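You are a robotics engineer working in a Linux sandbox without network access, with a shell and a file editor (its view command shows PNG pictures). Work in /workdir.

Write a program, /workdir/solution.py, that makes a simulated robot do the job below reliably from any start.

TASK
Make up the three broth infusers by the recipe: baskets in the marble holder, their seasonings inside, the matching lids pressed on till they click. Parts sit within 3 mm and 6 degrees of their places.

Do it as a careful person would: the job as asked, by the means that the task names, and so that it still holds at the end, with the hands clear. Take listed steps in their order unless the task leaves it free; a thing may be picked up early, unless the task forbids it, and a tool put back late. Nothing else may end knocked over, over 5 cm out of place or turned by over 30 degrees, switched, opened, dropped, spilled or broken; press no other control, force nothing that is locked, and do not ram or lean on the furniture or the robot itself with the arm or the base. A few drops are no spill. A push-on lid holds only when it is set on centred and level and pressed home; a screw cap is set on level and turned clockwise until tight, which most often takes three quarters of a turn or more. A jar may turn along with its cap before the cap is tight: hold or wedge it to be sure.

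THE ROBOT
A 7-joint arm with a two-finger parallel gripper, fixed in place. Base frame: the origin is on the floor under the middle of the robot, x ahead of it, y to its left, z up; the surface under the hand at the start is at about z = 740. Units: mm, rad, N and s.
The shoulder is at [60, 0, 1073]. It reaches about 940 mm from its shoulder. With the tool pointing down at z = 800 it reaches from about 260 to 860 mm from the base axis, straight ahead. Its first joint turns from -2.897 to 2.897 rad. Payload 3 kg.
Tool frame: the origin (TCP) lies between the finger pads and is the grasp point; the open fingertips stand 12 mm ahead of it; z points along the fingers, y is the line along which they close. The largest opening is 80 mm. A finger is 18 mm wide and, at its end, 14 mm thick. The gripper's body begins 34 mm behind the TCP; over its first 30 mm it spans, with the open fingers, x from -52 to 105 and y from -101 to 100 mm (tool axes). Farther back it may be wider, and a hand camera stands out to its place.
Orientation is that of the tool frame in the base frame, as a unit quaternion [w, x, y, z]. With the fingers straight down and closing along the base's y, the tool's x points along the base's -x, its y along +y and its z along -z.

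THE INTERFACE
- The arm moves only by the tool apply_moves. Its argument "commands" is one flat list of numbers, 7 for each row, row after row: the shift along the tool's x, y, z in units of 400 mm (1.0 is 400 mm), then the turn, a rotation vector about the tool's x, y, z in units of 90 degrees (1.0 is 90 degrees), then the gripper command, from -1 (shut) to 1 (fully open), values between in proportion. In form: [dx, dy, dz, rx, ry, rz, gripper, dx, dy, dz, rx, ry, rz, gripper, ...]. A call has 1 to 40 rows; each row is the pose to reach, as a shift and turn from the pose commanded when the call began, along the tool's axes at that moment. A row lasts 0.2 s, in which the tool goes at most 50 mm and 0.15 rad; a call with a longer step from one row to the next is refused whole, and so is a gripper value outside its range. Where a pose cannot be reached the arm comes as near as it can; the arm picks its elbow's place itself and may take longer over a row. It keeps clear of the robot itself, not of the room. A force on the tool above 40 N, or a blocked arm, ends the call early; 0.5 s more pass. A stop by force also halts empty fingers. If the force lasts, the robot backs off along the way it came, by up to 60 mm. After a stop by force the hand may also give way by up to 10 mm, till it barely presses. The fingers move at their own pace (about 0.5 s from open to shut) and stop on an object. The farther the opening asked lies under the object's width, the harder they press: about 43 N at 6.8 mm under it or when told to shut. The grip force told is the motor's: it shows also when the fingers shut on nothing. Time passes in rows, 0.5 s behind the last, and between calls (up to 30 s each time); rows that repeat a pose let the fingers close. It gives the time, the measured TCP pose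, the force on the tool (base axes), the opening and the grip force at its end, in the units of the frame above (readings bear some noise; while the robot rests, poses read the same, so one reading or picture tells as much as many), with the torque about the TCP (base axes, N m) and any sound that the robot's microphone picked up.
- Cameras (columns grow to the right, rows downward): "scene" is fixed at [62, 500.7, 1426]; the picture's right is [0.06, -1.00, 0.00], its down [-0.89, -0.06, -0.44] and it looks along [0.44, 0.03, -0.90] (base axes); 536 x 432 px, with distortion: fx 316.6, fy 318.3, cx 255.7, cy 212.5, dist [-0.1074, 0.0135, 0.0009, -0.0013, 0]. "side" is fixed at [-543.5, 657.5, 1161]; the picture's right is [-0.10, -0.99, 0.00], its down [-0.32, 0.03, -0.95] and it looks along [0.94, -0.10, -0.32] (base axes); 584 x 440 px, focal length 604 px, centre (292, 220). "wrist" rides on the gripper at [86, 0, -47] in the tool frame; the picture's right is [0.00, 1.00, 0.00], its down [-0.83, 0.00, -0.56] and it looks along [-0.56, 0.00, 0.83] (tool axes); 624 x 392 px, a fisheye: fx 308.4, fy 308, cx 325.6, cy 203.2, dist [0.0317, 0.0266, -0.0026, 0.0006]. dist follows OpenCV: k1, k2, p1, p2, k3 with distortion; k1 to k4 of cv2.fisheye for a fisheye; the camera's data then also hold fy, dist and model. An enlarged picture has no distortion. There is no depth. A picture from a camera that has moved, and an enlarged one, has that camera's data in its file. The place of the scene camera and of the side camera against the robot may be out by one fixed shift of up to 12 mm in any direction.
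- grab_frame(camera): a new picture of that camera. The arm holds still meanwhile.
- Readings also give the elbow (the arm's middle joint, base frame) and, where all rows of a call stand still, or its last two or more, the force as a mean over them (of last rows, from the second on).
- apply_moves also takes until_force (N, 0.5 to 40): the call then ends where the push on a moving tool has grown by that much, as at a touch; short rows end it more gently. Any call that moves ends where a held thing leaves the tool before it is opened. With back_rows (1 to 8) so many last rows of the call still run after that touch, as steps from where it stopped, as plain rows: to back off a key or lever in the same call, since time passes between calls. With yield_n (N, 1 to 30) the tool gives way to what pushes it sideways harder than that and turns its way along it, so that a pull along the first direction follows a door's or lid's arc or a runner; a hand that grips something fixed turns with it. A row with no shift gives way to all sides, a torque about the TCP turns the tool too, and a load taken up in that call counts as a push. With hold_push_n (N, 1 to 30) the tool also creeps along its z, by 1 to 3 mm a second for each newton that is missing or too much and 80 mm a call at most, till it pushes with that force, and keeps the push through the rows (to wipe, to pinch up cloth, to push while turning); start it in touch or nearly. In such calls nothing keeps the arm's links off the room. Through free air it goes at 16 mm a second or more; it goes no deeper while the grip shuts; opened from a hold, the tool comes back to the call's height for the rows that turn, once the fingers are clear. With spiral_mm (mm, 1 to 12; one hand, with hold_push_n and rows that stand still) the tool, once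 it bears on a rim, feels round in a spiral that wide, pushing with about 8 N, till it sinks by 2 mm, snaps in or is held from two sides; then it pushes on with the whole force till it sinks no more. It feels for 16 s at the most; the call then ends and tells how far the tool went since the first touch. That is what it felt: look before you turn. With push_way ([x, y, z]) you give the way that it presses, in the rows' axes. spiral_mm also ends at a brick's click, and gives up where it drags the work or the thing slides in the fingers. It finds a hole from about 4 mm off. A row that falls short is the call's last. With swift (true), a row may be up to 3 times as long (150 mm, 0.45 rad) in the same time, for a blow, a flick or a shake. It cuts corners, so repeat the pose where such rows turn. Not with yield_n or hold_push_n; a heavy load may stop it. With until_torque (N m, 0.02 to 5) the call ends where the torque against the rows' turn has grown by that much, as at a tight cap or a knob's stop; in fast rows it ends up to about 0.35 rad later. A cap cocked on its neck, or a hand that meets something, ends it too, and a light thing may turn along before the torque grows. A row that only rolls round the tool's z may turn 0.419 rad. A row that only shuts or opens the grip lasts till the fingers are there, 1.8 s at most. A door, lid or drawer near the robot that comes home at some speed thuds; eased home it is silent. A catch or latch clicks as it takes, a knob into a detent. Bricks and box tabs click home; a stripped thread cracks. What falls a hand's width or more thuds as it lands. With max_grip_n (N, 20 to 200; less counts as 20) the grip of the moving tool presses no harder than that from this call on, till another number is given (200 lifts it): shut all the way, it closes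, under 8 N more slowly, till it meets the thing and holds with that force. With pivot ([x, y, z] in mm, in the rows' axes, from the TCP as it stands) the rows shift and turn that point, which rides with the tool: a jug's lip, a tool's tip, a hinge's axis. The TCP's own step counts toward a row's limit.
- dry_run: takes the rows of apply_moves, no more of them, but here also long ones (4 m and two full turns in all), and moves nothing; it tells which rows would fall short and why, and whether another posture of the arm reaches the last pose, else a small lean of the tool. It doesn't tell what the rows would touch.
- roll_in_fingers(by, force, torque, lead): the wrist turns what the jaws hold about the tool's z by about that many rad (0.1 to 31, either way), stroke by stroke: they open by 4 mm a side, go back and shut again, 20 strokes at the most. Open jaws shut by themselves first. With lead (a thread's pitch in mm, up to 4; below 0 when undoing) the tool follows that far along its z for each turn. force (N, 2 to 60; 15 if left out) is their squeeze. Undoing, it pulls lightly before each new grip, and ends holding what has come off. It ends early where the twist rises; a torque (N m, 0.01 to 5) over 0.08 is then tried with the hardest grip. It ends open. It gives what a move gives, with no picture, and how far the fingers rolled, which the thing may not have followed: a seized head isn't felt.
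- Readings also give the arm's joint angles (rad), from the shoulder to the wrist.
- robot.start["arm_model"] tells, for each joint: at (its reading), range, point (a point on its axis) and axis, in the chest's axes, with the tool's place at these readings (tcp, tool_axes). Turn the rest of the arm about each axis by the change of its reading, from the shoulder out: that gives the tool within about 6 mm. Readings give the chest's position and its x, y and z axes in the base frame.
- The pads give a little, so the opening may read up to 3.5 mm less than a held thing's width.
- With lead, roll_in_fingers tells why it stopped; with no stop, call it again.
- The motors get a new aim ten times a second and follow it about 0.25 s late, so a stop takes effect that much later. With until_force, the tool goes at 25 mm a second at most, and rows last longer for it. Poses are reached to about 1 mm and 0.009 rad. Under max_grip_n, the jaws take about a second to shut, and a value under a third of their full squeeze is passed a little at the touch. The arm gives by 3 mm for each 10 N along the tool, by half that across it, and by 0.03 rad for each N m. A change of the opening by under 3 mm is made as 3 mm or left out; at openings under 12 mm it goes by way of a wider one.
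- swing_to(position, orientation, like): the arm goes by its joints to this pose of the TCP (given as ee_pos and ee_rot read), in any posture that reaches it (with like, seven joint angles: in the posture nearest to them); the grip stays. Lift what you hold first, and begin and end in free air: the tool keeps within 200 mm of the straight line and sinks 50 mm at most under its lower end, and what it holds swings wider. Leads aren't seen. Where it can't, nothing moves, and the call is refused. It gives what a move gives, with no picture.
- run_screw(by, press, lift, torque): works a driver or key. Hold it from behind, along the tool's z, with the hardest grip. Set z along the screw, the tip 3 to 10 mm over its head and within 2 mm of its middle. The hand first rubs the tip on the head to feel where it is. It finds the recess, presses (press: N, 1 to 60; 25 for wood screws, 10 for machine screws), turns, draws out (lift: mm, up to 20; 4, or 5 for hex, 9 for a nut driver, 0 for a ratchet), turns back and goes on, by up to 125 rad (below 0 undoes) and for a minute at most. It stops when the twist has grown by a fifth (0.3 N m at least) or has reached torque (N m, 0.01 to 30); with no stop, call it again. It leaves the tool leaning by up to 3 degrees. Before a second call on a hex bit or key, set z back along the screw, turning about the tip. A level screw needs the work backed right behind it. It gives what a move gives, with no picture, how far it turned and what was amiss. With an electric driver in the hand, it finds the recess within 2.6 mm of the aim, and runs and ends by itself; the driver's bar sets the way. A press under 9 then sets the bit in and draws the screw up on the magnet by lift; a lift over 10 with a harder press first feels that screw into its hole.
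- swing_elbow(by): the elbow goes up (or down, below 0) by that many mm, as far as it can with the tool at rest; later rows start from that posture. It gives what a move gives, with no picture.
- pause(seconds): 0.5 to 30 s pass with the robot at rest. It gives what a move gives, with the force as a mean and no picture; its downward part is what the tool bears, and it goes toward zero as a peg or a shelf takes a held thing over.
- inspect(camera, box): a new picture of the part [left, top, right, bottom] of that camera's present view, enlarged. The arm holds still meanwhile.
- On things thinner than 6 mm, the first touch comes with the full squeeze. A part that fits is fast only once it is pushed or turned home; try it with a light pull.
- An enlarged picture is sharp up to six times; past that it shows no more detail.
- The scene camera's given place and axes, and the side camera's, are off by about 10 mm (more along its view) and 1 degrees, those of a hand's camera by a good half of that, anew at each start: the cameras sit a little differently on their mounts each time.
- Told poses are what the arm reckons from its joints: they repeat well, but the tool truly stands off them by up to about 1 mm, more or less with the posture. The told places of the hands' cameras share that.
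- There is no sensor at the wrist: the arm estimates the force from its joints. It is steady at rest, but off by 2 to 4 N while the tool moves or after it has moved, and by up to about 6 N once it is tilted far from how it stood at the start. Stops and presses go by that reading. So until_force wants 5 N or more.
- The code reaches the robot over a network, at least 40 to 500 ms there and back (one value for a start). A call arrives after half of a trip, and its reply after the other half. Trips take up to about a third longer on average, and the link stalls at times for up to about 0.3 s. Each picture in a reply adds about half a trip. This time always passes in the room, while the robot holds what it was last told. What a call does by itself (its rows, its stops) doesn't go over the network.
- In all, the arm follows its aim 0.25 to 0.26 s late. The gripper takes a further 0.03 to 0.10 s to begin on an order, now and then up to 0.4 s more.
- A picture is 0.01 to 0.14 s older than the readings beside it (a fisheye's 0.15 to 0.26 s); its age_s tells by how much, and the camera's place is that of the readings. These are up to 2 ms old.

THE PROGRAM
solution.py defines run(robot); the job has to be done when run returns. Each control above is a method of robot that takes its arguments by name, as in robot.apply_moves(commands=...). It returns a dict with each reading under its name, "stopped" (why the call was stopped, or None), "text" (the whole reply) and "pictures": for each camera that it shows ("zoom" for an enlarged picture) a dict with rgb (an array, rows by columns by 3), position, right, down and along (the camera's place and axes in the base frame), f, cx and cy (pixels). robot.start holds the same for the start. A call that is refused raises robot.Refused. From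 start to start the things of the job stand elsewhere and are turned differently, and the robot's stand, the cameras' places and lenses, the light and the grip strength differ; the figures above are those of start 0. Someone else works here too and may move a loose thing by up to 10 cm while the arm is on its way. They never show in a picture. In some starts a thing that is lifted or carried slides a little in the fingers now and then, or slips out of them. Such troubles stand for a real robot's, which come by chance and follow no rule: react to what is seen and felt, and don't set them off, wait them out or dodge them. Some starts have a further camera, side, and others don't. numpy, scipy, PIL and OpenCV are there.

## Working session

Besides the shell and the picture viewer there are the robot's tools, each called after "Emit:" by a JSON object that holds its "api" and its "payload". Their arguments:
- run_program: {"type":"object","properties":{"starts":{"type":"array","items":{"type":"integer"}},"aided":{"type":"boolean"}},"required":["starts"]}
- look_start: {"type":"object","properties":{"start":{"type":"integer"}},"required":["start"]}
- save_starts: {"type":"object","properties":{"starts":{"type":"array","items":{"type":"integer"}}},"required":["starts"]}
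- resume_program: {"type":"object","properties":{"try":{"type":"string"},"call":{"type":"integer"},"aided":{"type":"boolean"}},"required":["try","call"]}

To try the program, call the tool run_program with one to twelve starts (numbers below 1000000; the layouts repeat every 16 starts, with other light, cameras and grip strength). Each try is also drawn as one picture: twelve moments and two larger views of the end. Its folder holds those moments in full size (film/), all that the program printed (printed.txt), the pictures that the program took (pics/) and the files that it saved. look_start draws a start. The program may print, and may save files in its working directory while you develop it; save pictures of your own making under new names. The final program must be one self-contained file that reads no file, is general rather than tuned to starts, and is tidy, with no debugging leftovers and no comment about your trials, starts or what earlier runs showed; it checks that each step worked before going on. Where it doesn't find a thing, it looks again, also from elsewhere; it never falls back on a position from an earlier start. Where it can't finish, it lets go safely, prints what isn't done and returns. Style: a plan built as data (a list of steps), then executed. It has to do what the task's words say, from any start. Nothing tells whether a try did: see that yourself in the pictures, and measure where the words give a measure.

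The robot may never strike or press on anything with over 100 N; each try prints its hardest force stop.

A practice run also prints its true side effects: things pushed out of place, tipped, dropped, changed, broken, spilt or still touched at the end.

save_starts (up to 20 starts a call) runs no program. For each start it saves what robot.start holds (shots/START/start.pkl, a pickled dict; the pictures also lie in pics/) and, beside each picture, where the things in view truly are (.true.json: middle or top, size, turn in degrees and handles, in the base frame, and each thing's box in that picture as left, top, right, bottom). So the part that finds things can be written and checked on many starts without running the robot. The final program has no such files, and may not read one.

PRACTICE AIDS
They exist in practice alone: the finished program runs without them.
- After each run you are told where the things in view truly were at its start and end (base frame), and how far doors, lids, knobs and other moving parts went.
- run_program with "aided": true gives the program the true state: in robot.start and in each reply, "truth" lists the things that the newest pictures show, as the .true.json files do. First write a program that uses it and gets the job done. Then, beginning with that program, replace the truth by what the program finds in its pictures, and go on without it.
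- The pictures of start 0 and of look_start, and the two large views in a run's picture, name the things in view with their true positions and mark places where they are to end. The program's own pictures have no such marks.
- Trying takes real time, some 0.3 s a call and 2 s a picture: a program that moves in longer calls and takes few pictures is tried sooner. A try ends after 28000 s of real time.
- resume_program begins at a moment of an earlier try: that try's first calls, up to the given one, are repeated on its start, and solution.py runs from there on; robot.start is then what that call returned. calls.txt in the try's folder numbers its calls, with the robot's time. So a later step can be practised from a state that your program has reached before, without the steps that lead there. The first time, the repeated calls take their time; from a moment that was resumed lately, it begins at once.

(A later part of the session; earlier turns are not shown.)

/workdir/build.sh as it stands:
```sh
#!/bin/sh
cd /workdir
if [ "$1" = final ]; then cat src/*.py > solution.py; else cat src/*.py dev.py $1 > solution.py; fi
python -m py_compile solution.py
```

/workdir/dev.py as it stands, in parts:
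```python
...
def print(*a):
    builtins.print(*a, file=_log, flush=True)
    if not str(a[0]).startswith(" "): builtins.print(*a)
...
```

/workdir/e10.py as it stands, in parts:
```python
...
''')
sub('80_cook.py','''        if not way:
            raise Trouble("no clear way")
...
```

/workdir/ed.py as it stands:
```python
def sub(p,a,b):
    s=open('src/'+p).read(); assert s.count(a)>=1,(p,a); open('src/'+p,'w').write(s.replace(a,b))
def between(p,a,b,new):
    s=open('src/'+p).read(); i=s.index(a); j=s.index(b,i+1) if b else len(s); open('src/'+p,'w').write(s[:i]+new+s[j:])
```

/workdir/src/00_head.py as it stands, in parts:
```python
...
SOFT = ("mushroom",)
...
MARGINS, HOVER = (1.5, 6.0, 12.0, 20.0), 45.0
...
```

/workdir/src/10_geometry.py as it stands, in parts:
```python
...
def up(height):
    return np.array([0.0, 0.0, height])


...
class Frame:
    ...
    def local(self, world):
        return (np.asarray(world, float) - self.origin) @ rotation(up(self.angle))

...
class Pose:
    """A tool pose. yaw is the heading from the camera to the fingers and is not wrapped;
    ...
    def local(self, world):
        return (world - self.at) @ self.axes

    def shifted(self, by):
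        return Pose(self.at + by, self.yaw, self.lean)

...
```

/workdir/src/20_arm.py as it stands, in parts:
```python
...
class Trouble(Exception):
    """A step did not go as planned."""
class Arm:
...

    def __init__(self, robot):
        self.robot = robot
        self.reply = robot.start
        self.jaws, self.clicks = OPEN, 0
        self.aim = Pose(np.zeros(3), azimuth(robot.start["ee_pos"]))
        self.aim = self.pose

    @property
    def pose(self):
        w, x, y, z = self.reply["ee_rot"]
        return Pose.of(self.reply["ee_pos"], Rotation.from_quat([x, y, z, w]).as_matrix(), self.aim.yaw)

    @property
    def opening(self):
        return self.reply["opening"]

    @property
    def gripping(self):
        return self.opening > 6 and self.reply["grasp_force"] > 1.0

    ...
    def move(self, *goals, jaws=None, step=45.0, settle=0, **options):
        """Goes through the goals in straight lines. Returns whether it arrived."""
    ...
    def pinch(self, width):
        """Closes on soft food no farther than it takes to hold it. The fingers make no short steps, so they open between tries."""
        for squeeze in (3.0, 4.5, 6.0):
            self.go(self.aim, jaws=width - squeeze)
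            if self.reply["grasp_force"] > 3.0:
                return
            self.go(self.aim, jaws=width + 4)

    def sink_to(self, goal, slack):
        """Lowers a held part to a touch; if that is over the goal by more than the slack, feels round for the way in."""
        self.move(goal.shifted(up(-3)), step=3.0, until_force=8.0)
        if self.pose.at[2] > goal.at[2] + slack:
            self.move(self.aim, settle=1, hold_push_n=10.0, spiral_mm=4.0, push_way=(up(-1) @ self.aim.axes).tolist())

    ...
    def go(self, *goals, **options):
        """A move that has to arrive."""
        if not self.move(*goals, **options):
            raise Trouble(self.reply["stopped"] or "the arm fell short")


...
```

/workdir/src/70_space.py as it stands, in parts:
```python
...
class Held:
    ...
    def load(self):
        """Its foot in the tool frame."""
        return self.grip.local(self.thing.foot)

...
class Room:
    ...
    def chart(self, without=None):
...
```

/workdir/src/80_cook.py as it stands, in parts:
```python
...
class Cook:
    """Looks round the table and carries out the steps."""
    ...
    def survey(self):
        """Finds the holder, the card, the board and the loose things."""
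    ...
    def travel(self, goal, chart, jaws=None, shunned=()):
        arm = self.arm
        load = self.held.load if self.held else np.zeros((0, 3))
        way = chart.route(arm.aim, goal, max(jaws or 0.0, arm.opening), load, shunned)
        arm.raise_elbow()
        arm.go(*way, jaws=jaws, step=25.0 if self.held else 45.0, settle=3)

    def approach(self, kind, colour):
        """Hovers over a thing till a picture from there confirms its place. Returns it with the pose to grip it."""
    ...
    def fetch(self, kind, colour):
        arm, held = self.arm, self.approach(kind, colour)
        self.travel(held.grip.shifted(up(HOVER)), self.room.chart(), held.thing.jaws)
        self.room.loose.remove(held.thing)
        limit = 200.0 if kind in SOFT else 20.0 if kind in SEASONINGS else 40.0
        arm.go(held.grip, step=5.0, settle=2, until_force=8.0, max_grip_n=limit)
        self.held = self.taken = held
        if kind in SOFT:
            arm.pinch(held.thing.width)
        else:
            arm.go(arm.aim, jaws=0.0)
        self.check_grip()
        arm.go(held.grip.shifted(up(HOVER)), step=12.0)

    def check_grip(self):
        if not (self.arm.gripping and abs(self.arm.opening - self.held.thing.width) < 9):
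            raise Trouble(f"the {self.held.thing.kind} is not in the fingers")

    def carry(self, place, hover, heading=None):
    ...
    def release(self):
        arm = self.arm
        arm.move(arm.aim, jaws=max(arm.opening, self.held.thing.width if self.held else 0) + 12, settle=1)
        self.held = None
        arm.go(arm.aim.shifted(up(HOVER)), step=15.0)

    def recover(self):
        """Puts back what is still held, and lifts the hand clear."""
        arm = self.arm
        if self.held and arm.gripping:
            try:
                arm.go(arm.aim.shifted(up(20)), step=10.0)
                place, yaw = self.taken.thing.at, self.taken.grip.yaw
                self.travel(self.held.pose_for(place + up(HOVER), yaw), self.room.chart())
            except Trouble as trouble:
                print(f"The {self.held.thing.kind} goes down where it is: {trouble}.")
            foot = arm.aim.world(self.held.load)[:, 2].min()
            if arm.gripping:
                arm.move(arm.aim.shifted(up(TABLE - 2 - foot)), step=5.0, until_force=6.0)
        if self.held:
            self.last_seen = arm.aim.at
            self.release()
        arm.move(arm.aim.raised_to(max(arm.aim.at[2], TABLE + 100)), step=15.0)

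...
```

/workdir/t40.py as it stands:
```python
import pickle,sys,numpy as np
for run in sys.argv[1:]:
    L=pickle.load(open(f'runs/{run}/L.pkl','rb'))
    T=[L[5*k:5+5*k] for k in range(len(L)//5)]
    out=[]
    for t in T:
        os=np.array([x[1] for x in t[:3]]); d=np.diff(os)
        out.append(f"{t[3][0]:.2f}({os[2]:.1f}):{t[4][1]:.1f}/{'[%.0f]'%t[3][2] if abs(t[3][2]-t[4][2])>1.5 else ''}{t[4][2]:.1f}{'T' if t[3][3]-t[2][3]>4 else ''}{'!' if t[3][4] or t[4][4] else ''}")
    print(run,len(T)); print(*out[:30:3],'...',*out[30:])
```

```bash
cd /workdir && python t40.py 052_start0 052_start6
```

```text
052_start0 76
20.60(24.6):20.4/0.7 20.57(25.2):20.4/0.6 20.54(25.5):20.4/0.9 20.51(24.6):20.7/0.3T 20.48(24.6):20.7/0.1 20.45(25.2):20.4/0.9 20.42(24.6):20.7/0.4T 20.39(24.6):20.7/0.4 20.36(24.6):20.7/0.4T 20.33(25.2):20.4/0.6 ... 20.30(24.9):20.1/0.8 20.29(25.2):20.4/0.9 20.28(24.6):20.7/0.8T 20.27(25.2):20.4/0.7 20.26(25.2):20.4/1.1 20.25(24.9):20.1/1.3 20.24(25.2):20.4/0.8 20.23(25.5):20.4/0.5 20.22(24.9):20.1/0.8 20.21(25.2):20.4/0.1 20.20(25.2):20.4/0.0 20.19(25.2):20.4/0.7 20.18(25.2):20.4/0.9 20.17(25.2):20.4/0.5 20.16(24.6):18.9/5.5 20.15(24.9):20.1/1.7 20.14(24.9):20.1/1.5 20.13(24.9):20.1/0.9 20.12(25.2):20.4/1.2 20.11(25.2):20.4/0.8 20.10(24.9):20.1/0.6 20.09(24.9):20.1/1.1 20.08(25.2):20.4/1.3T 20.07(24.6):20.1/1.2 20.06(24.9):20.1/1.2 20.05(25.2):20.4/0.6T 20.04(25.2):20.4/1.1T 20.03(25.2):20.4/0.3T 20.02(25.2):20.4/1.0T 20.01(24.9):20.1/1.0 20.00(25.2):20.4/1.7T 19.99(25.5):19.8/0.0 19.98(24.9):19.8/0.1 19.97(24.6):19.5/0.2 19.96(25.5):20.4/0.0 19.95(25.5):20.4/0.0 19.94(25.5):20.4/0.0 19.93(24.6):19.5/0.0 19.92(25.5):20.4/0.1 19.91(24.6):19.5/0.2 19.90(24.6):19.5/0.1 19.89(25.2):20.1/0.1 19.88(24.9):19.8/0.0 19.87(24.9):19.8/0.1 19.86(24.6):19.8/0.1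 19.85(24.6):19.8/0.1
052_start6 123
20.60(25.0):21.1/0.0 20.57(25.0):21.1/0.1 20.54(25.3):20.5/0.0 20.51(25.3):20.2/0.1 20.48(25.0):21.1/0.0 20.45(24.6):20.8/0.1 20.42(24.6):20.8/0.0 20.39(25.3):20.5/0.1 20.36(25.0):20.8/0.1 20.33(24.6):20.5/0.1 ... 20.30(25.0):20.8/0.0 20.29(25.0):20.8/0.0 20.28(25.3):20.2/0.1 20.27(25.0):20.2/0.3 20.26(25.0):19.8/1.3 20.25(25.3):20.2/0.1 20.24(25.3):20.2/0.0 20.23(25.0):19.8/0.9 20.22(24.6):20.5/0.0 20.21(24.6):20.5/0.1 20.20(25.0):19.8/1.0 20.19(25.3):20.5/0.0 20.18(25.3):20.5/0.0 20.17(25.3):20.5/0.1 20.16(25.3):20.2/0.1 20.15(24.6):19.8/0.5 20.14(25.0):20.2/0.0 20.13(24.6):20.5/0.0 20.12(24.6):20.5/0.1 20.11(25.0):19.8/0.5 20.10(24.6):20.5/0.0 20.09(25.0):19.8/0.8 20.08(25.0):20.2/0.8 20.07(25.0):20.2/0.3 20.06(25.0):20.2/0.3 20.05(25.3):20.2/0.2 20.04(24.6):19.8/1.2 20.03(25.3):20.2/0.1 20.02(24.6):19.8/0.9 20.01(25.0):20.2/0.4 20.00(25.0):20.2/0.2 19.99(25.3):20.2/0.3 19.98(24.6):19.8/1.1 19.97(25.0):20.2/0.2 19.96(24.6):19.8/1.1 19.95(25.0):19.8/1.0 19.94(25.0):20.2/0.5 19.93(25.0):19.8/1.2 19.92(24.6):19.8/0.9 19.91(25.3):20.2/0.0 19.90(25.3):20.2/0.0 19.89(24.6):19.8/0.7 19.88(25.3):19.8/1.0 19.87(25.3):20.2/0.2T 19.86(25.0):20.2/0.1T 19.85(25.0):20.2/0.6 19.84(25.0):20.2/0.0T 19.83(24.6):19.8/1.0 19.82(25.3):20.2/0.1 19.81(24.6):19.8/0.4 19.80(24.6):19.8/0.8 19.79(25.0):19.8/0.7T 19.78(25.6):19.8/0.2 19.77(25.0):19.8/0.3 19.76(25.0):19.8/0.5 19.75(25.0):20.2/0.7 19.74(24.6):19.8/0.7 19.73(25.0):19.8/0.3 19.72(25.0):20.2/0.1T 19.71(25.0):20.2/0.1T 19.70(24.6):19.8/1.1 19.69(25.0):19.8/0.3T 19.68(25.3):19.8/1.0 19.67(24.6):19.8/0.5 19.66(25.0):19.8/0.7T 19.65(25.0):19.8/0.1T 19.64(25.0):18.6/5.0 19.63(24.6):19.8/1.2 19.62(25.3):19.8/1.3 19.61(25.3):19.5/1.7 19.60(25.0):19.5/1.4 19.59(24.6):19.8/0.9 19.58(25.0):18.6/5.3 19.57(25.0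):19.5/1.4 19.56(25.3):19.8/1.4 19.55(24.6):19.8/0.7T 19.54(25.3):19.5/1.2 19.53(24.6):19.8/1.2T 19.52(24.6):19.8/0.5 19.51(25.0):18.6/5.3 19.50(24.6):19.8/0.6 19.49(25.0):18.6/5.1 19.48(24.6):18.6/6.0 19.47(25.0):19.5/1.8 19.46(25.0):19.5/1.5 19.45(24.6):19.8/0.9 19.44(25.3):19.8/1.5 19.43(25.0):19.5/1.9 19.42(25.3):19.5/1.3 19.41(24.6):18.9/0.1 19.40(25.3):19.5/0.1 19.39(25.0):18.9/0.1 19.38(25.3):19.5/0.0
```

```bash
cd /workdir && cat > t41.py <<'EOF'
import pickle,sys,numpy as np
for run in ('051_start14','052_start0','052_start6'):
    L=pickle.load(open(f'runs/{run}/L.pkl','rb'))
    R=[]
    for p,c in zip(L,L[1:]):
        if p[2]<0.3 and c[2]<0.3 and p[1]>21.5 and (c[1]>21.5) and not (run[2]=='2' and c[0]==34):
            want=c[0]-p[1]; got=round(c[1]-p[1])
            R.append((round((want-got)*np.sign(want),2),np.sign(want),round(c[1]-c[0],2),round(c[3]-p[3],1)))
    R=np.array(R)
    for s in (-1,1):
        r=R[R[:,1]==s]
        if len(r): print(run,s,len(r),'undershoot',np.unique(r[:,0],return_counts=True) if len(r)>50 else np.sort(r[:,0]),'final err',r[:,2].min(),r[:,2].max())
    print(sorted({x[1] for x in L if x[1]<30}))
EOF
python t41.py
```

```text
051_start14 -1 360 undershoot (array([-0.5 , -0.38, -0.33, -0.32, -0.3 , -0.26, -0.2 , -0.19, -0.16,
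       -0.14, -0.1 , -0.07, -0.  ,  0.05,  0.07,  0.08,  0.1 ,  0.13,
        0.2 ,  0.23,  0.3 ,  0.5 ,  0.52]), array([66,  1,  1,  2, 26,  2,  1,  1,  1,  1, 73,  1, 24,  1,  1,  1, 11,
        1, 63,  2, 72,  7,  1])) final err -0.5 0.6
051_start14 1 20 undershoot [-0.6  -0.52 -0.43 -0.4  -0.31 -0.3  -0.27 -0.27 -0.25 -0.17 -0.11 -0.1
 -0.08 -0.07  0.09  0.12  0.13  0.24  0.27  0.29] final err -0.32 0.52
[18.4, 18.5, 18.7, 18.9, 19.1, 19.3, 19.4, 19.6, 20.0, 20.2, 20.3, 22.3, 23.4, 24.5, 24.7, 24.8, 25.0, 25.2, 25.4, 25.6, 26.5, 27.4, 28.4, 29.0, 29.2, 29.3, 29.5, 29.7, 29.9]
052_start0 -1 152 undershoot (array([-0.6, -0.3, -0. ,  0.1,  0.4]), array([13, 39, 30, 39, 31])) final err -0.4 0.5
[18.9, 19.5, 19.8, 20.1, 20.4, 20.7, 21.0, 24.6, 24.9, 25.2, 25.5, 29.1, 29.4, 29.7]
052_start6 -1 244 undershoot (array([-0.6, -0.3, -0.2,  0.1,  0.4]), array([31, 30, 35, 91, 57])) final err -0.4 0.6
[18.6, 18.9, 19.5, 19.8, 20.2, 20.5, 20.8, 21.1, 24.6, 25.0, 25.3, 25.6, 29.1, 29.4, 29.8]
```

```bash
cd /workdir
python - <<'EOF'
from ed import *
between('20_arm.py','    def pinch(self, width):','    def sink_to(', '''    def pinch(self, width):
        """Closes on soft food, a millimetre farther at each try, till it is just held. Returns whether it is.

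        The jaws step by whole millimetres, by three at least, and bite if they end well over the opening asked.
        So they open between the tries, and are asked for a little more than the opening that they will reach."""
        stop = width - 0.3
        while stop > width - 6:
            stop = self.opening - round(self.opening - stop)
            self.go(self.aim, jaws=stop + 0.33)
            if self.reply["grasp_force"] > 0.45:
                return True
            self.go(self.aim, jaws=stop + 4)
            stop -= 1
        return False

''')
EOF
sed -n 50,72p src/20_arm.py
cat > x5.py <<'EOF'
def run(robot):
    cook=Cook(robot); cook.survey(); arm=cook.arm; P=builtins.print
    held=cook.approach("mushroom",""); cook.travel(held.grip.shifted(up(HOVER)), cook.room.chart(), 38.0)
    arm.go(held.grip, step=5.0, settle=2); p0=arm.aim; P('calls',_n[0])
    rng=np.random.default_rng(1)
    def mush():
        t=robot.grab_frame(camera='wrist')['truth']
        t=[x for x in t if 'mush' in str(x)]
        return t[0] if t else None
    P(mush())
    out=[]
    for k in range(16):
        robot.apply_moves(commands=[float(v) for j in (rng.uniform(22,26),rng.uniform(34,40)) for v in (0,0,0,0,0,0,j/40-1)])
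        arm.go(p0,jaws=38)
        n=_n[0]; ok=arm.pinch(21); s=f"{(_n[0]-n+1)//2}:{arm.opening:.1f}/{arm.reply['grasp_force']:.1f}"
        if not ok or arm.opening<18: out.append(s+'DEAD'); break
        a=arm.move(p0.shifted(up(HOVER)),step=12.0); s+=f">{arm.reply['grasp_force']:.1f}"+'!'*(not a)
        far=Pose(p0.at+[60*np.cos(k),60*np.sin(k),HOVER+30],p0.yaw+0.5*(-1)**k,p0.lean)
        a=arm.move(far,p0.shifted(up(HOVER)),step=25.0,settle=3); s+=f">{arm.reply['grasp_force']:.1f}"+'!'*(not a)
        m=mush(); z=m and arm.pose.local(np.array(m['middle']))
        s+=f" {np.round(z,1) if m else None}"
        arm.move(p0,step=5.0,settle=2,until_force=8.0); arm.move(arm.aim,jaws=33,settle=1)
        out.append(s)
    P(*out,sep=' | ')
EOF
./build.sh x5.py; cat shots/0/pics/*wrist.true.json | head -c 600
```

```text
                return False
            rows = rows[count:]
        return True

    def pinch(self, width):
        """Closes on soft food, a millimetre farther at each try, till it is just held. Returns whether it is.

        The jaws step by whole millimetres, by three at least, and bite if they end well over the opening asked.
        So they open between the tries, and are asked for a little more than the opening that they will reach."""
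        stop = width - 0.3
        while stop > width - 6:
            stop = self.opening - round(self.opening - stop)
            self.go(self.aim, jaws=stop + 0.33)
            if self.reply["grasp_force"] > 0.45:
                return True
            self.go(self.aim, jaws=stop + 4)
            stop -= 1
        return False

    def sink_to(self, goal, slack):
        """Lowers a held part to a touch; if that is over the goal by more than the slack, feels round for the way in."""
        self.move(goal.shifted(up(-3)), step=3.0, until_force=8.0)
        if self.pose.at[2] > goal.at[2] + slack:
{"time_s": 0.0, "things": [{"name": "yellow infuser basket", "centre": [595.0, 444.0, 767.0], "size": [58.0, 58.0, 55.0], "yaw": -42.0, "tilt": 0, "foot_top_z": [740.0, 795.0], "box": [379, 223, 423, 273]}, {"name": "bouillon cube", "centre": [227.0, 835.0, 759.0], "size": [15.0, 15.0, 15.0], "yaw": -78.0, "tilt": 0, "foot_top_z": [752.0, 767.0], "box": [650, 33, 672, 56]}, {"name": "ginger chunk", "centre": [205.0, 753.0, 760.0], "size": [22.0, 18.0, 15.0], "yaw": -65.0, "tilt": 1, "foot_top_z": [752.0, 767.0], "box": [620, 5, 645, 30]}, {"name": "lime chunk", "centre": [184.0, 671.0, 761.0],
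```

```bash
cd /workdir && sed -i "s/m\['middle'\]/m['centre']/" x5.py && ./build.sh x5.py
```

```text
(no output)
```

Emit:
{"api": "run_program", "payload": {"starts": [0,3,6], "aided": true}}

```text
start 0: the program ran to its end; ended at 265 s after 183 calls; force stops 0; side effects: none; picture: runs/053_start0/film.png
truly, at the start (base frame, mm): yellow infuser basket middle [595.0, 444.0, 767.0], turned -42.0 degrees; bouillon cube middle [227.0, 835.0, 759.0], turned -78.0 degrees; ginger chunk middle [205.0, 753.0, 760.0], turned -65.0 degrees; lime chunk middle [184.0, 671.0, 761.0], turned -52.0 degrees; spring onion chunk middle [72.0, 744.0, 760.0], turned -39.0 degrees; red infuser basket middle [674.0, 530.0, 767.0], turned -40.0 degrees; bouillon cube middle [257.0, 784.0, 759.0], turned -76.0 degrees; small peeled clove middle [123.0, 774.0, 760.0], turned -63.0 degrees; lemongrass chunk middle [132.0, 641.0, 759.0], turned -50.0 degrees; red cherry pepper middle [236.0, 701.0, 760.0], turned -37.0 degrees; green infuser basket middle [412.0, 410.0, 767.0], turned -74.0 degrees; bouillon cube middle [288.0, 732.0, 759.0], turned -74.0 degrees; carrot chunk middle [154.0, 723.0, 759.0], turned -61.0 degrees; mushroom cap middle [102.0, 692.0, 760.0], turned -48.0 degrees; small shallot middle [175.0, 805.0, 760.0], turned -85.0 degrees; yellow infuser lid middle [761.0, 466.0, 755.0], turned -21.0 degrees
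truly, at the end (base frame, mm): yellow infuser basket middle [595.0, 444.0, 767.0], turned -42.0 degrees; bouillon cube middle [227.0, 835.0, 759.0], turned -78.0 degrees; ginger chunk middle [205.0, 753.0, 760.0], turned -65.0 degrees; lime chunk middle [184.0, 671.0, 761.0], turned -52.0 degrees; spring onion chunk middle [72.0, 744.0, 760.0], turned -39.0 degrees; red infuser basket middle [674.0, 530.0, 767.0], turned -40.0 degrees; bouillon cube middle [257.0, 784.0, 759.0], turned -76.0 degrees; small peeled clove middle [123.0, 774.0, 760.0], turned -63.0 degrees; lemongrass chunk middle [132.0, 641.0, 759.0], turned -50.0 degrees; red cherry pepper middle [236.0, 701.0, 760.0], turned -37.0 degrees; green infuser basket middle [412.0, 410.0, 767.0], turned -74.0 degrees; bouillon cube middle [288.0, 732.0, 759.0], turned -74.0 degrees; carrot chunk middle [154.0, 723.0, 759.0], turned -61.0 degrees; mushroom cap middle [104.0, 694.0, 760.0], turned -48.0 degrees; small shallot middle [175.0, 805.0, 760.0], turned -85.0 degrees; yellow infuser lid middle [761.0, 466.0, 755.0], turned -21.0 degrees
calls 30
{'name': 'mushroom cap', 'centre': [102.0, 692.0, 760.0], 'size': [21.0, 21.0, 16.0], 'yaw': -48.0, 'tilt': 0, 'foot_top_z': [752.0, 767.0]}
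2:19.8/1.5>1.6>1.5 [-1.5  0.1  7.2] | 2:20.1/1.2>0.9>1.1 [-1.5 -0.2  6.7] | 2:19.8/2.0>1.8>2.1 [-1.4  0.3  7.2] | 2:20.1/1.4>1.4>0.9 [-1.6 -0.2  6.8] | 3:19.8/2.2>2.2>2.2 [-2.1 -0.2  6.7] | 1:20.7/0.5>0.1>0.2 [-0.7 -0.   7. ] | 2:20.1/1.0>1.2>0.9 [-1.4  0.2  6.5] | 1:20.4/1.1>1.3>1.0 [-0.5  0.2  7.1] | 1:20.4/0.5>1.1>1.2 [0.8 0.4 7.2] | 2:19.8/1.6>2.1>1.4 [-0.3 -0.   6.6] | 2:20.1/1.1>1.1>1.2 [1.  0.6 5.9] | 1:20.4/0.7>0.5>0.6 [0.8 0.3 7.1] | 2:19.8/1.7>1.7>1.6 [-0.2  0.3  6.5] | 2:20.4/1.0>0.9>0.8 [-0.5 -0.2  6.6] | 1:20.4/0.6>0.6>0.4 [-0.1  0.3  7.3] | 2:19.8/1.9>1.7>1.5 [-0.6  0.2  6.7]

start 3: the program ran to its end; ended at 302 s after 196 calls; force stops 0; side effects: none; picture: runs/053_start3/film.png
truly, at the start (base frame, mm): yellow infuser basket middle [578.0, 454.0, 767.0], turned -47.0 degrees; bouillon cube middle [221.0, 836.0, 759.0], turned -69.0 degrees; ginger chunk middle [212.0, 752.0, 760.0], turned -56.0 degrees; lime chunk middle [203.0, 667.0, 761.0], turned -43.0 degrees; spring onion chunk middle [81.0, 723.0, 760.0], turned -30.0 degrees; red infuser basket middle [654.0, 502.0, 767.0], turned -58.0 degrees; bouillon cube middle [259.0, 789.0, 759.0], turned -67.0 degrees; small peeled clove middle [128.0, 761.0, 760.0], turned -54.0 degrees; lemongrass chunk middle [156.0, 630.0, 759.0], turned -41.0 degrees; red cherry pepper middle [249.0, 704.0, 760.0], turned -28.0 degrees; green infuser basket middle [410.0, 317.0, 767.0], turned -21.0 degrees; bouillon cube middle [296.0, 742.0, 759.0], turned -65.0 degrees; carrot chunk middle [165.0, 714.0, 759.0], turned -52.0 degrees; mushroom cap middle [118.0, 676.0, 760.0], turned -39.0 degrees; small shallot middle [174.0, 798.0, 760.0], turned -76.0 degrees; yellow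 infuser lid middle [756.0, 463.0, 755.0], turned -26.0 degrees
truly, at the end (base frame, mm): yellow infuser basket middle [578.0, 454.0, 767.0], turned -47.0 degrees; bouillon cube middle [221.0, 836.0, 759.0], turned -69.0 degrees; ginger chunk middle [212.0, 752.0, 760.0], turned -56.0 degrees; lime chunk middle [203.0, 667.0, 761.0], turned -43.0 degrees; spring onion chunk middle [81.0, 723.0, 760.0], turned -30.0 degrees; red infuser basket middle [654.0, 502.0, 767.0], turned -58.0 degrees; bouillon cube middle [259.0, 789.0, 759.0], turned -67.0 degrees; small peeled clove middle [128.0, 761.0, 760.0], turned -54.0 degrees; lemongrass chunk middle [156.0, 630.0, 759.0], turned -41.0 degrees; red cherry pepper middle [249.0, 704.0, 760.0], turned -28.0 degrees; green infuser basket middle [410.0, 317.0, 767.0], turned -21.0 degrees; bouillon cube middle [296.0, 742.0, 759.0], turned -65.0 degrees; carrot chunk middle [165.0, 714.0, 759.0], turned -52.0 degrees; mushroom cap middle [118.0, 675.0, 760.0], turned -35.0 degrees; small shallot middle [174.0, 798.0, 760.0], turned -76.0 degrees; yellow infuser lid middle [756.0, 463.0, 755.0], turned -26.0 degrees
calls 31
{'name': 'mushroom cap', 'centre': [118.0, 676.0, 760.0], 'size': [21.0, 21.0, 16.0], 'yaw': -39.0, 'tilt': 0, 'foot_top_z': [752.0, 767.0]}
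2:20.0/0.6>0.8>1.0 [-2.8 -0.6  5.8] | 2:19.8/1.3>1.9>1.2 [-3.5 -0.3  6.3] | 2:20.0/0.8>0.9>0.7 [-2.7 -1.   5.1] | 2:19.8/1.4>0.7>1.1 [-3.5 -0.7  5.4] | 2:20.0/0.8>0.8>0.8 [-3.8 -0.2  6.4] | 2:20.0/0.6>0.9>0.5 [-3.4 -0.8  5.9] | 3:19.8/1.6>1.0>1.3 [-3.3 -0.7  5.5] | 2:20.0/0.8>1.1>0.9 [-3.  -0.6  5.7] | 3:19.5/1.9>1.4>2.2 [-3.5 -1.   5.4] | 2:19.8/0.7>1.0>0.8 [-3.4 -0.4  5.6] | 3:19.5/1.6>1.7>1.9 [-4.8 -1.6  5.7] | 2:19.8/1.4>1.1>0.9 [-4.5 -0.8  5.2] | 2:20.0/0.6>0.6>0.5 [-4.4 -0.5  6.2] | 2:20.0/0.6>0.4>0.7 [-3.3 -1.3  5.4] | 2:20.2/0.5>0.3>0.0 [-2.8 -0.9  6.6] | 1:20.2/0.8>0.4>0.2 [-3.7 -0.1  5.9]

start 6: the program ran to its end; ended at 304 s after 207 calls; force stops 0; side effects: none; picture: runs/053_start6/film.png
truly, at the start (base frame, mm): yellow infuser basket middle [581.0, 429.0, 767.0], turned -56.0 degrees; bouillon cube middle [222.0, 834.0, 759.0], turned -64.0 degrees; ginger chunk middle [221.0, 749.0, 760.0], turned -51.0 degrees; lime chunk middle [220.0, 664.0, 761.0], turned -38.0 degrees; spring onion chunk middle [93.0, 709.0, 760.0], turned -25.0 degrees; red infuser basket middle [660.0, 528.0, 767.0], turned -35.0 degrees; bouillon cube middle [264.0, 791.0, 759.0], turned -62.0 degrees; small peeled clove middle [136.0, 751.0, 760.0], turned -49.0 degrees; lemongrass chunk middle [176.0, 623.0, 759.0], turned -36.0 degrees; red cherry pepper middle [263.0, 706.0, 760.0], turned -23.0 degrees; green infuser basket middle [383.0, 414.0, 767.0], turned -50.0 degrees; bouillon cube middle [306.0, 748.0, 759.0], turned -60.0 degrees; carrot chunk middle [178.0, 707.0, 759.0], turned -47.0 degrees; mushroom cap middle [135.0, 666.0, 760.0], turned -34.0 degrees; small shallot middle [179.0, 792.0, 760.0], turned -71.0 degrees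; yellow infuser lid middle [768.0, 494.0, 755.0], turned -35.0 degrees
truly, at the end (base frame, mm): yellow infuser basket middle [581.0, 429.0, 767.0], turned -56.0 degrees; bouillon cube middle [222.0, 834.0, 759.0], turned -64.0 degrees; ginger chunk middle [221.0, 749.0, 760.0], turned -51.0 degrees; lime chunk middle [220.0, 664.0, 761.0], turned -38.0 degrees; spring onion chunk middle [93.0, 709.0, 760.0], turned -25.0 degrees; red infuser basket middle [660.0, 528.0, 767.0], turned -35.0 degrees; bouillon cube middle [264.0, 791.0, 759.0], turned -62.0 degrees; small peeled clove middle [136.0, 751.0, 760.0], turned -49.0 degrees; lemongrass chunk middle [176.0, 623.0, 759.0], turned -36.0 degrees; red cherry pepper middle [263.0, 706.0, 760.0], turned -23.0 degrees; green infuser basket middle [383.0, 414.0, 767.0], turned -50.0 degrees; bouillon cube middle [306.0, 748.0, 759.0], turned -60.0 degrees; carrot chunk middle [178.0, 707.0, 759.0], turned -47.0 degrees; mushroom cap middle [131.0, 664.0, 760.0], turned -33.0 degrees; small shallot middle [179.0, 792.0, 760.0], turned -71.0 degrees; yellow infuser lid middle [768.0, 494.0, 755.0], turned -35.0 degrees
calls 30
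{'name': 'mushroom cap', 'centre': [135.0, 666.0, 760.0], 'size': [21.0, 21.0, 16.0], 'yaw': -34.0, 'tilt': 0, 'foot_top_z': [752.0, 767.0]}
3:19.8/1.3>1.5>1.5 [-2.6  0.6  6.4] | 2:19.8/0.5>0.7>0.4 [-1.6  0.5  6.7] | 2:19.8/1.0>0.5>0.7 [-2.4 -0.2  5.7] | 3:19.5/1.3>1.8>1.4 [-3.1 -0.1  6.8] | 2:19.8/1.4>0.9>0.8 [-3.8  0.6  6. ] | 3:19.2/2.5>1.1>1.9 [-3.2  1.1  6.4] | 2:19.8/1.8>1.4>1.0 [-3.3  0.1  6.6] | 3:19.5/1.9>1.3>1.5 [-4.7  0.9  6.2] | 3:18.6/4.8>4.9>4.8 [-4.7  0.1  7.1] | 2:19.8/0.8>0.5>0.4 [-4.7  0.2  6.7] | 2:19.8/0.8>1.1>0.6 [-6.1  0.6  7.3] | 3:19.5/1.2>1.3>1.8 [-5.6  0.7  6.8] | 2:19.8/1.1>1.3>1.1 [-5.7  0.1  6. ] | 3:19.5/1.8>2.6>1.7 [-5.8  0.3  5.9] | 2:19.8/1.4>0.9>1.0 [-5.3  0.7  6.5] | 3:19.5/2.4>2.2>2.4 [-6.   0.4  6.1]
```

```bash
cd /workdir
python - <<'EOF'
from ed import *
between('20_arm.py','        stop = width - 0.3','    def sink_to(', '''        stop = width - 0.3
        while stop > width - 6:
            stop, forces = self.opening - round(self.opening - stop), []
            for _ in range(2):
                self.go(self.aim, jaws=stop + 0.35)
                forces.append(self.reply["grasp_force"])
            if np.mean(forces) > 0.33:
                return True
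            self.go(self.aim, jaws=stop + 4)
            stop -= 1
        return False

''')
sub('20_arm.py','''    @property
    def gripping(self):
        return self.opening > 6 and self.reply["grasp_force"] > 1.0

''','')
sub('80_cook.py','''        if kind in SOFT:
            arm.pinch(held.thing.width)
        else:
            arm.go(arm.aim, jaws=0.0)
        self.check_grip()
        arm.go(held.grip.shifted(up(HOVER)), step=12.0)

    def check_grip(self):
        if not (self.arm.gripping and abs(self.arm.opening - self.held.thing.width) < 9):
            raise Trouble(f"the {self.held.thing.kind} is not in the fingers")
''','''        if kind not in SOFT:
            arm.go(arm.aim, jaws=0.0)
        elif not arm.pinch(held.thing.width):
            self.release()
        self.check_grip()
        arm.go(held.grip.shifted(up(HOVER)), step=12.0)

    def holding(self):
        """Whether the thing taken is in the fingers. A pinch on soft food is too light to tell by its force."""
        arm, thing = self.arm, self.held and self.held.thing
        return (thing and abs(arm.opening - thing.width) < 9
                and (thing.kind in SOFT or arm.reply["grasp_force"] > 3.0))

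    def check_grip(self):
        if not self.holding():
            raise Trouble("it is not in the fingers")
''')
sub('80_cook.py','if self.held and arm.gripping:','if self.holding():')
sub('80_cook.py','            if arm.gripping:\n','            if self.holding():\n')
EOF
grep -n gripping src/*.py dev.py fake.py; ./build.sh; cat runs/022_start2/printed.txt runs/021_start11/printed.txt runs/022_start11/printed.txt | head -40
```

```text
src/80_cook.py:154:    # ------------------------------------------------------------ moving and gripping
fake.py:9:    pose=property(lambda s:s.aim); opening=property(lambda s:max(s.jaws,s.w)); gripping=property(lambda s:s.jaws<s.w)
Could not seat the basket of the yellow infuser: stopped in row 5: the force on the tool changed by as much as was asked; the commanded pose now lies on the row's line, as far along as the tool got.
Could not seat the basket of the yellow infuser: the basket is not in the fingers.
Could not seat the basket of the green infuser: stopped in row 4: the held thing left the tool; the commanded pose is now the measured one.
Could not seat the basket of the red infuser: no room to grip the basket.
Could not seat the basket of the red infuser: no room to grip the basket.
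Could not seat the basket of the red infuser: no room to grip the basket.
Could not seat the basket of the red infuser: no room to grip the basket.
Could not seat the basket of the red infuser: no room to grip the basket.
Not done: seat the basket of the red infuser.
Not done: seat the basket of the yellow infuser.
Not done: add the cube of the green infuser.
Not done: add the cube of the red infuser.
Not done: add the cube of the yellow infuser.
Not done: add the spring onion of the yellow infuser.
Not done: add the lime of the yellow infuser.
Not done: add the ginger of the yellow infuser.
Not done: add the chilli of the red infuser.
Not done: add the lemongrass of the red infuser.
Not done: add the garlic of the red infuser.
Not done: add the shallot of the green infuser.
Not done: add the mushroom of the green infuser.
Not done: add the carrot of the green infuser.
Not done: press the lid of the green infuser.
Not done: press the lid of the red infuser.
Not done: press the lid of the yellow infuser.
Could not seat the basket of the green infuser: stopped in row 6: the held thing left the tool; the commanded pose is now the measured one.
Could not seat the basket of the green infuser: the basket is not to be seen.
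Could not seat the basket of the green infuser: the basket is not to be seen.
Could not seat the basket of the green infuser: the basket is not to be seen.
Could not seat the basket of the green infuser: the basket is not to be seen.
Not done: seat the basket of the green infuser.
Not done: seat the basket of the red infuser.
Not done: seat the basket of the yellow infuser.
Not done: add the cube of the green infuser.
Not done: add the cube of the red infuser.
Not done: add the cube of the yellow infuser.
Not done: add the spring onion of the yellow infuser.
Not done: add the lime of the yellow infuser.
Not done: add the ginger of the yellow infuser.
Not done: add the chilli of the red infuser.
```

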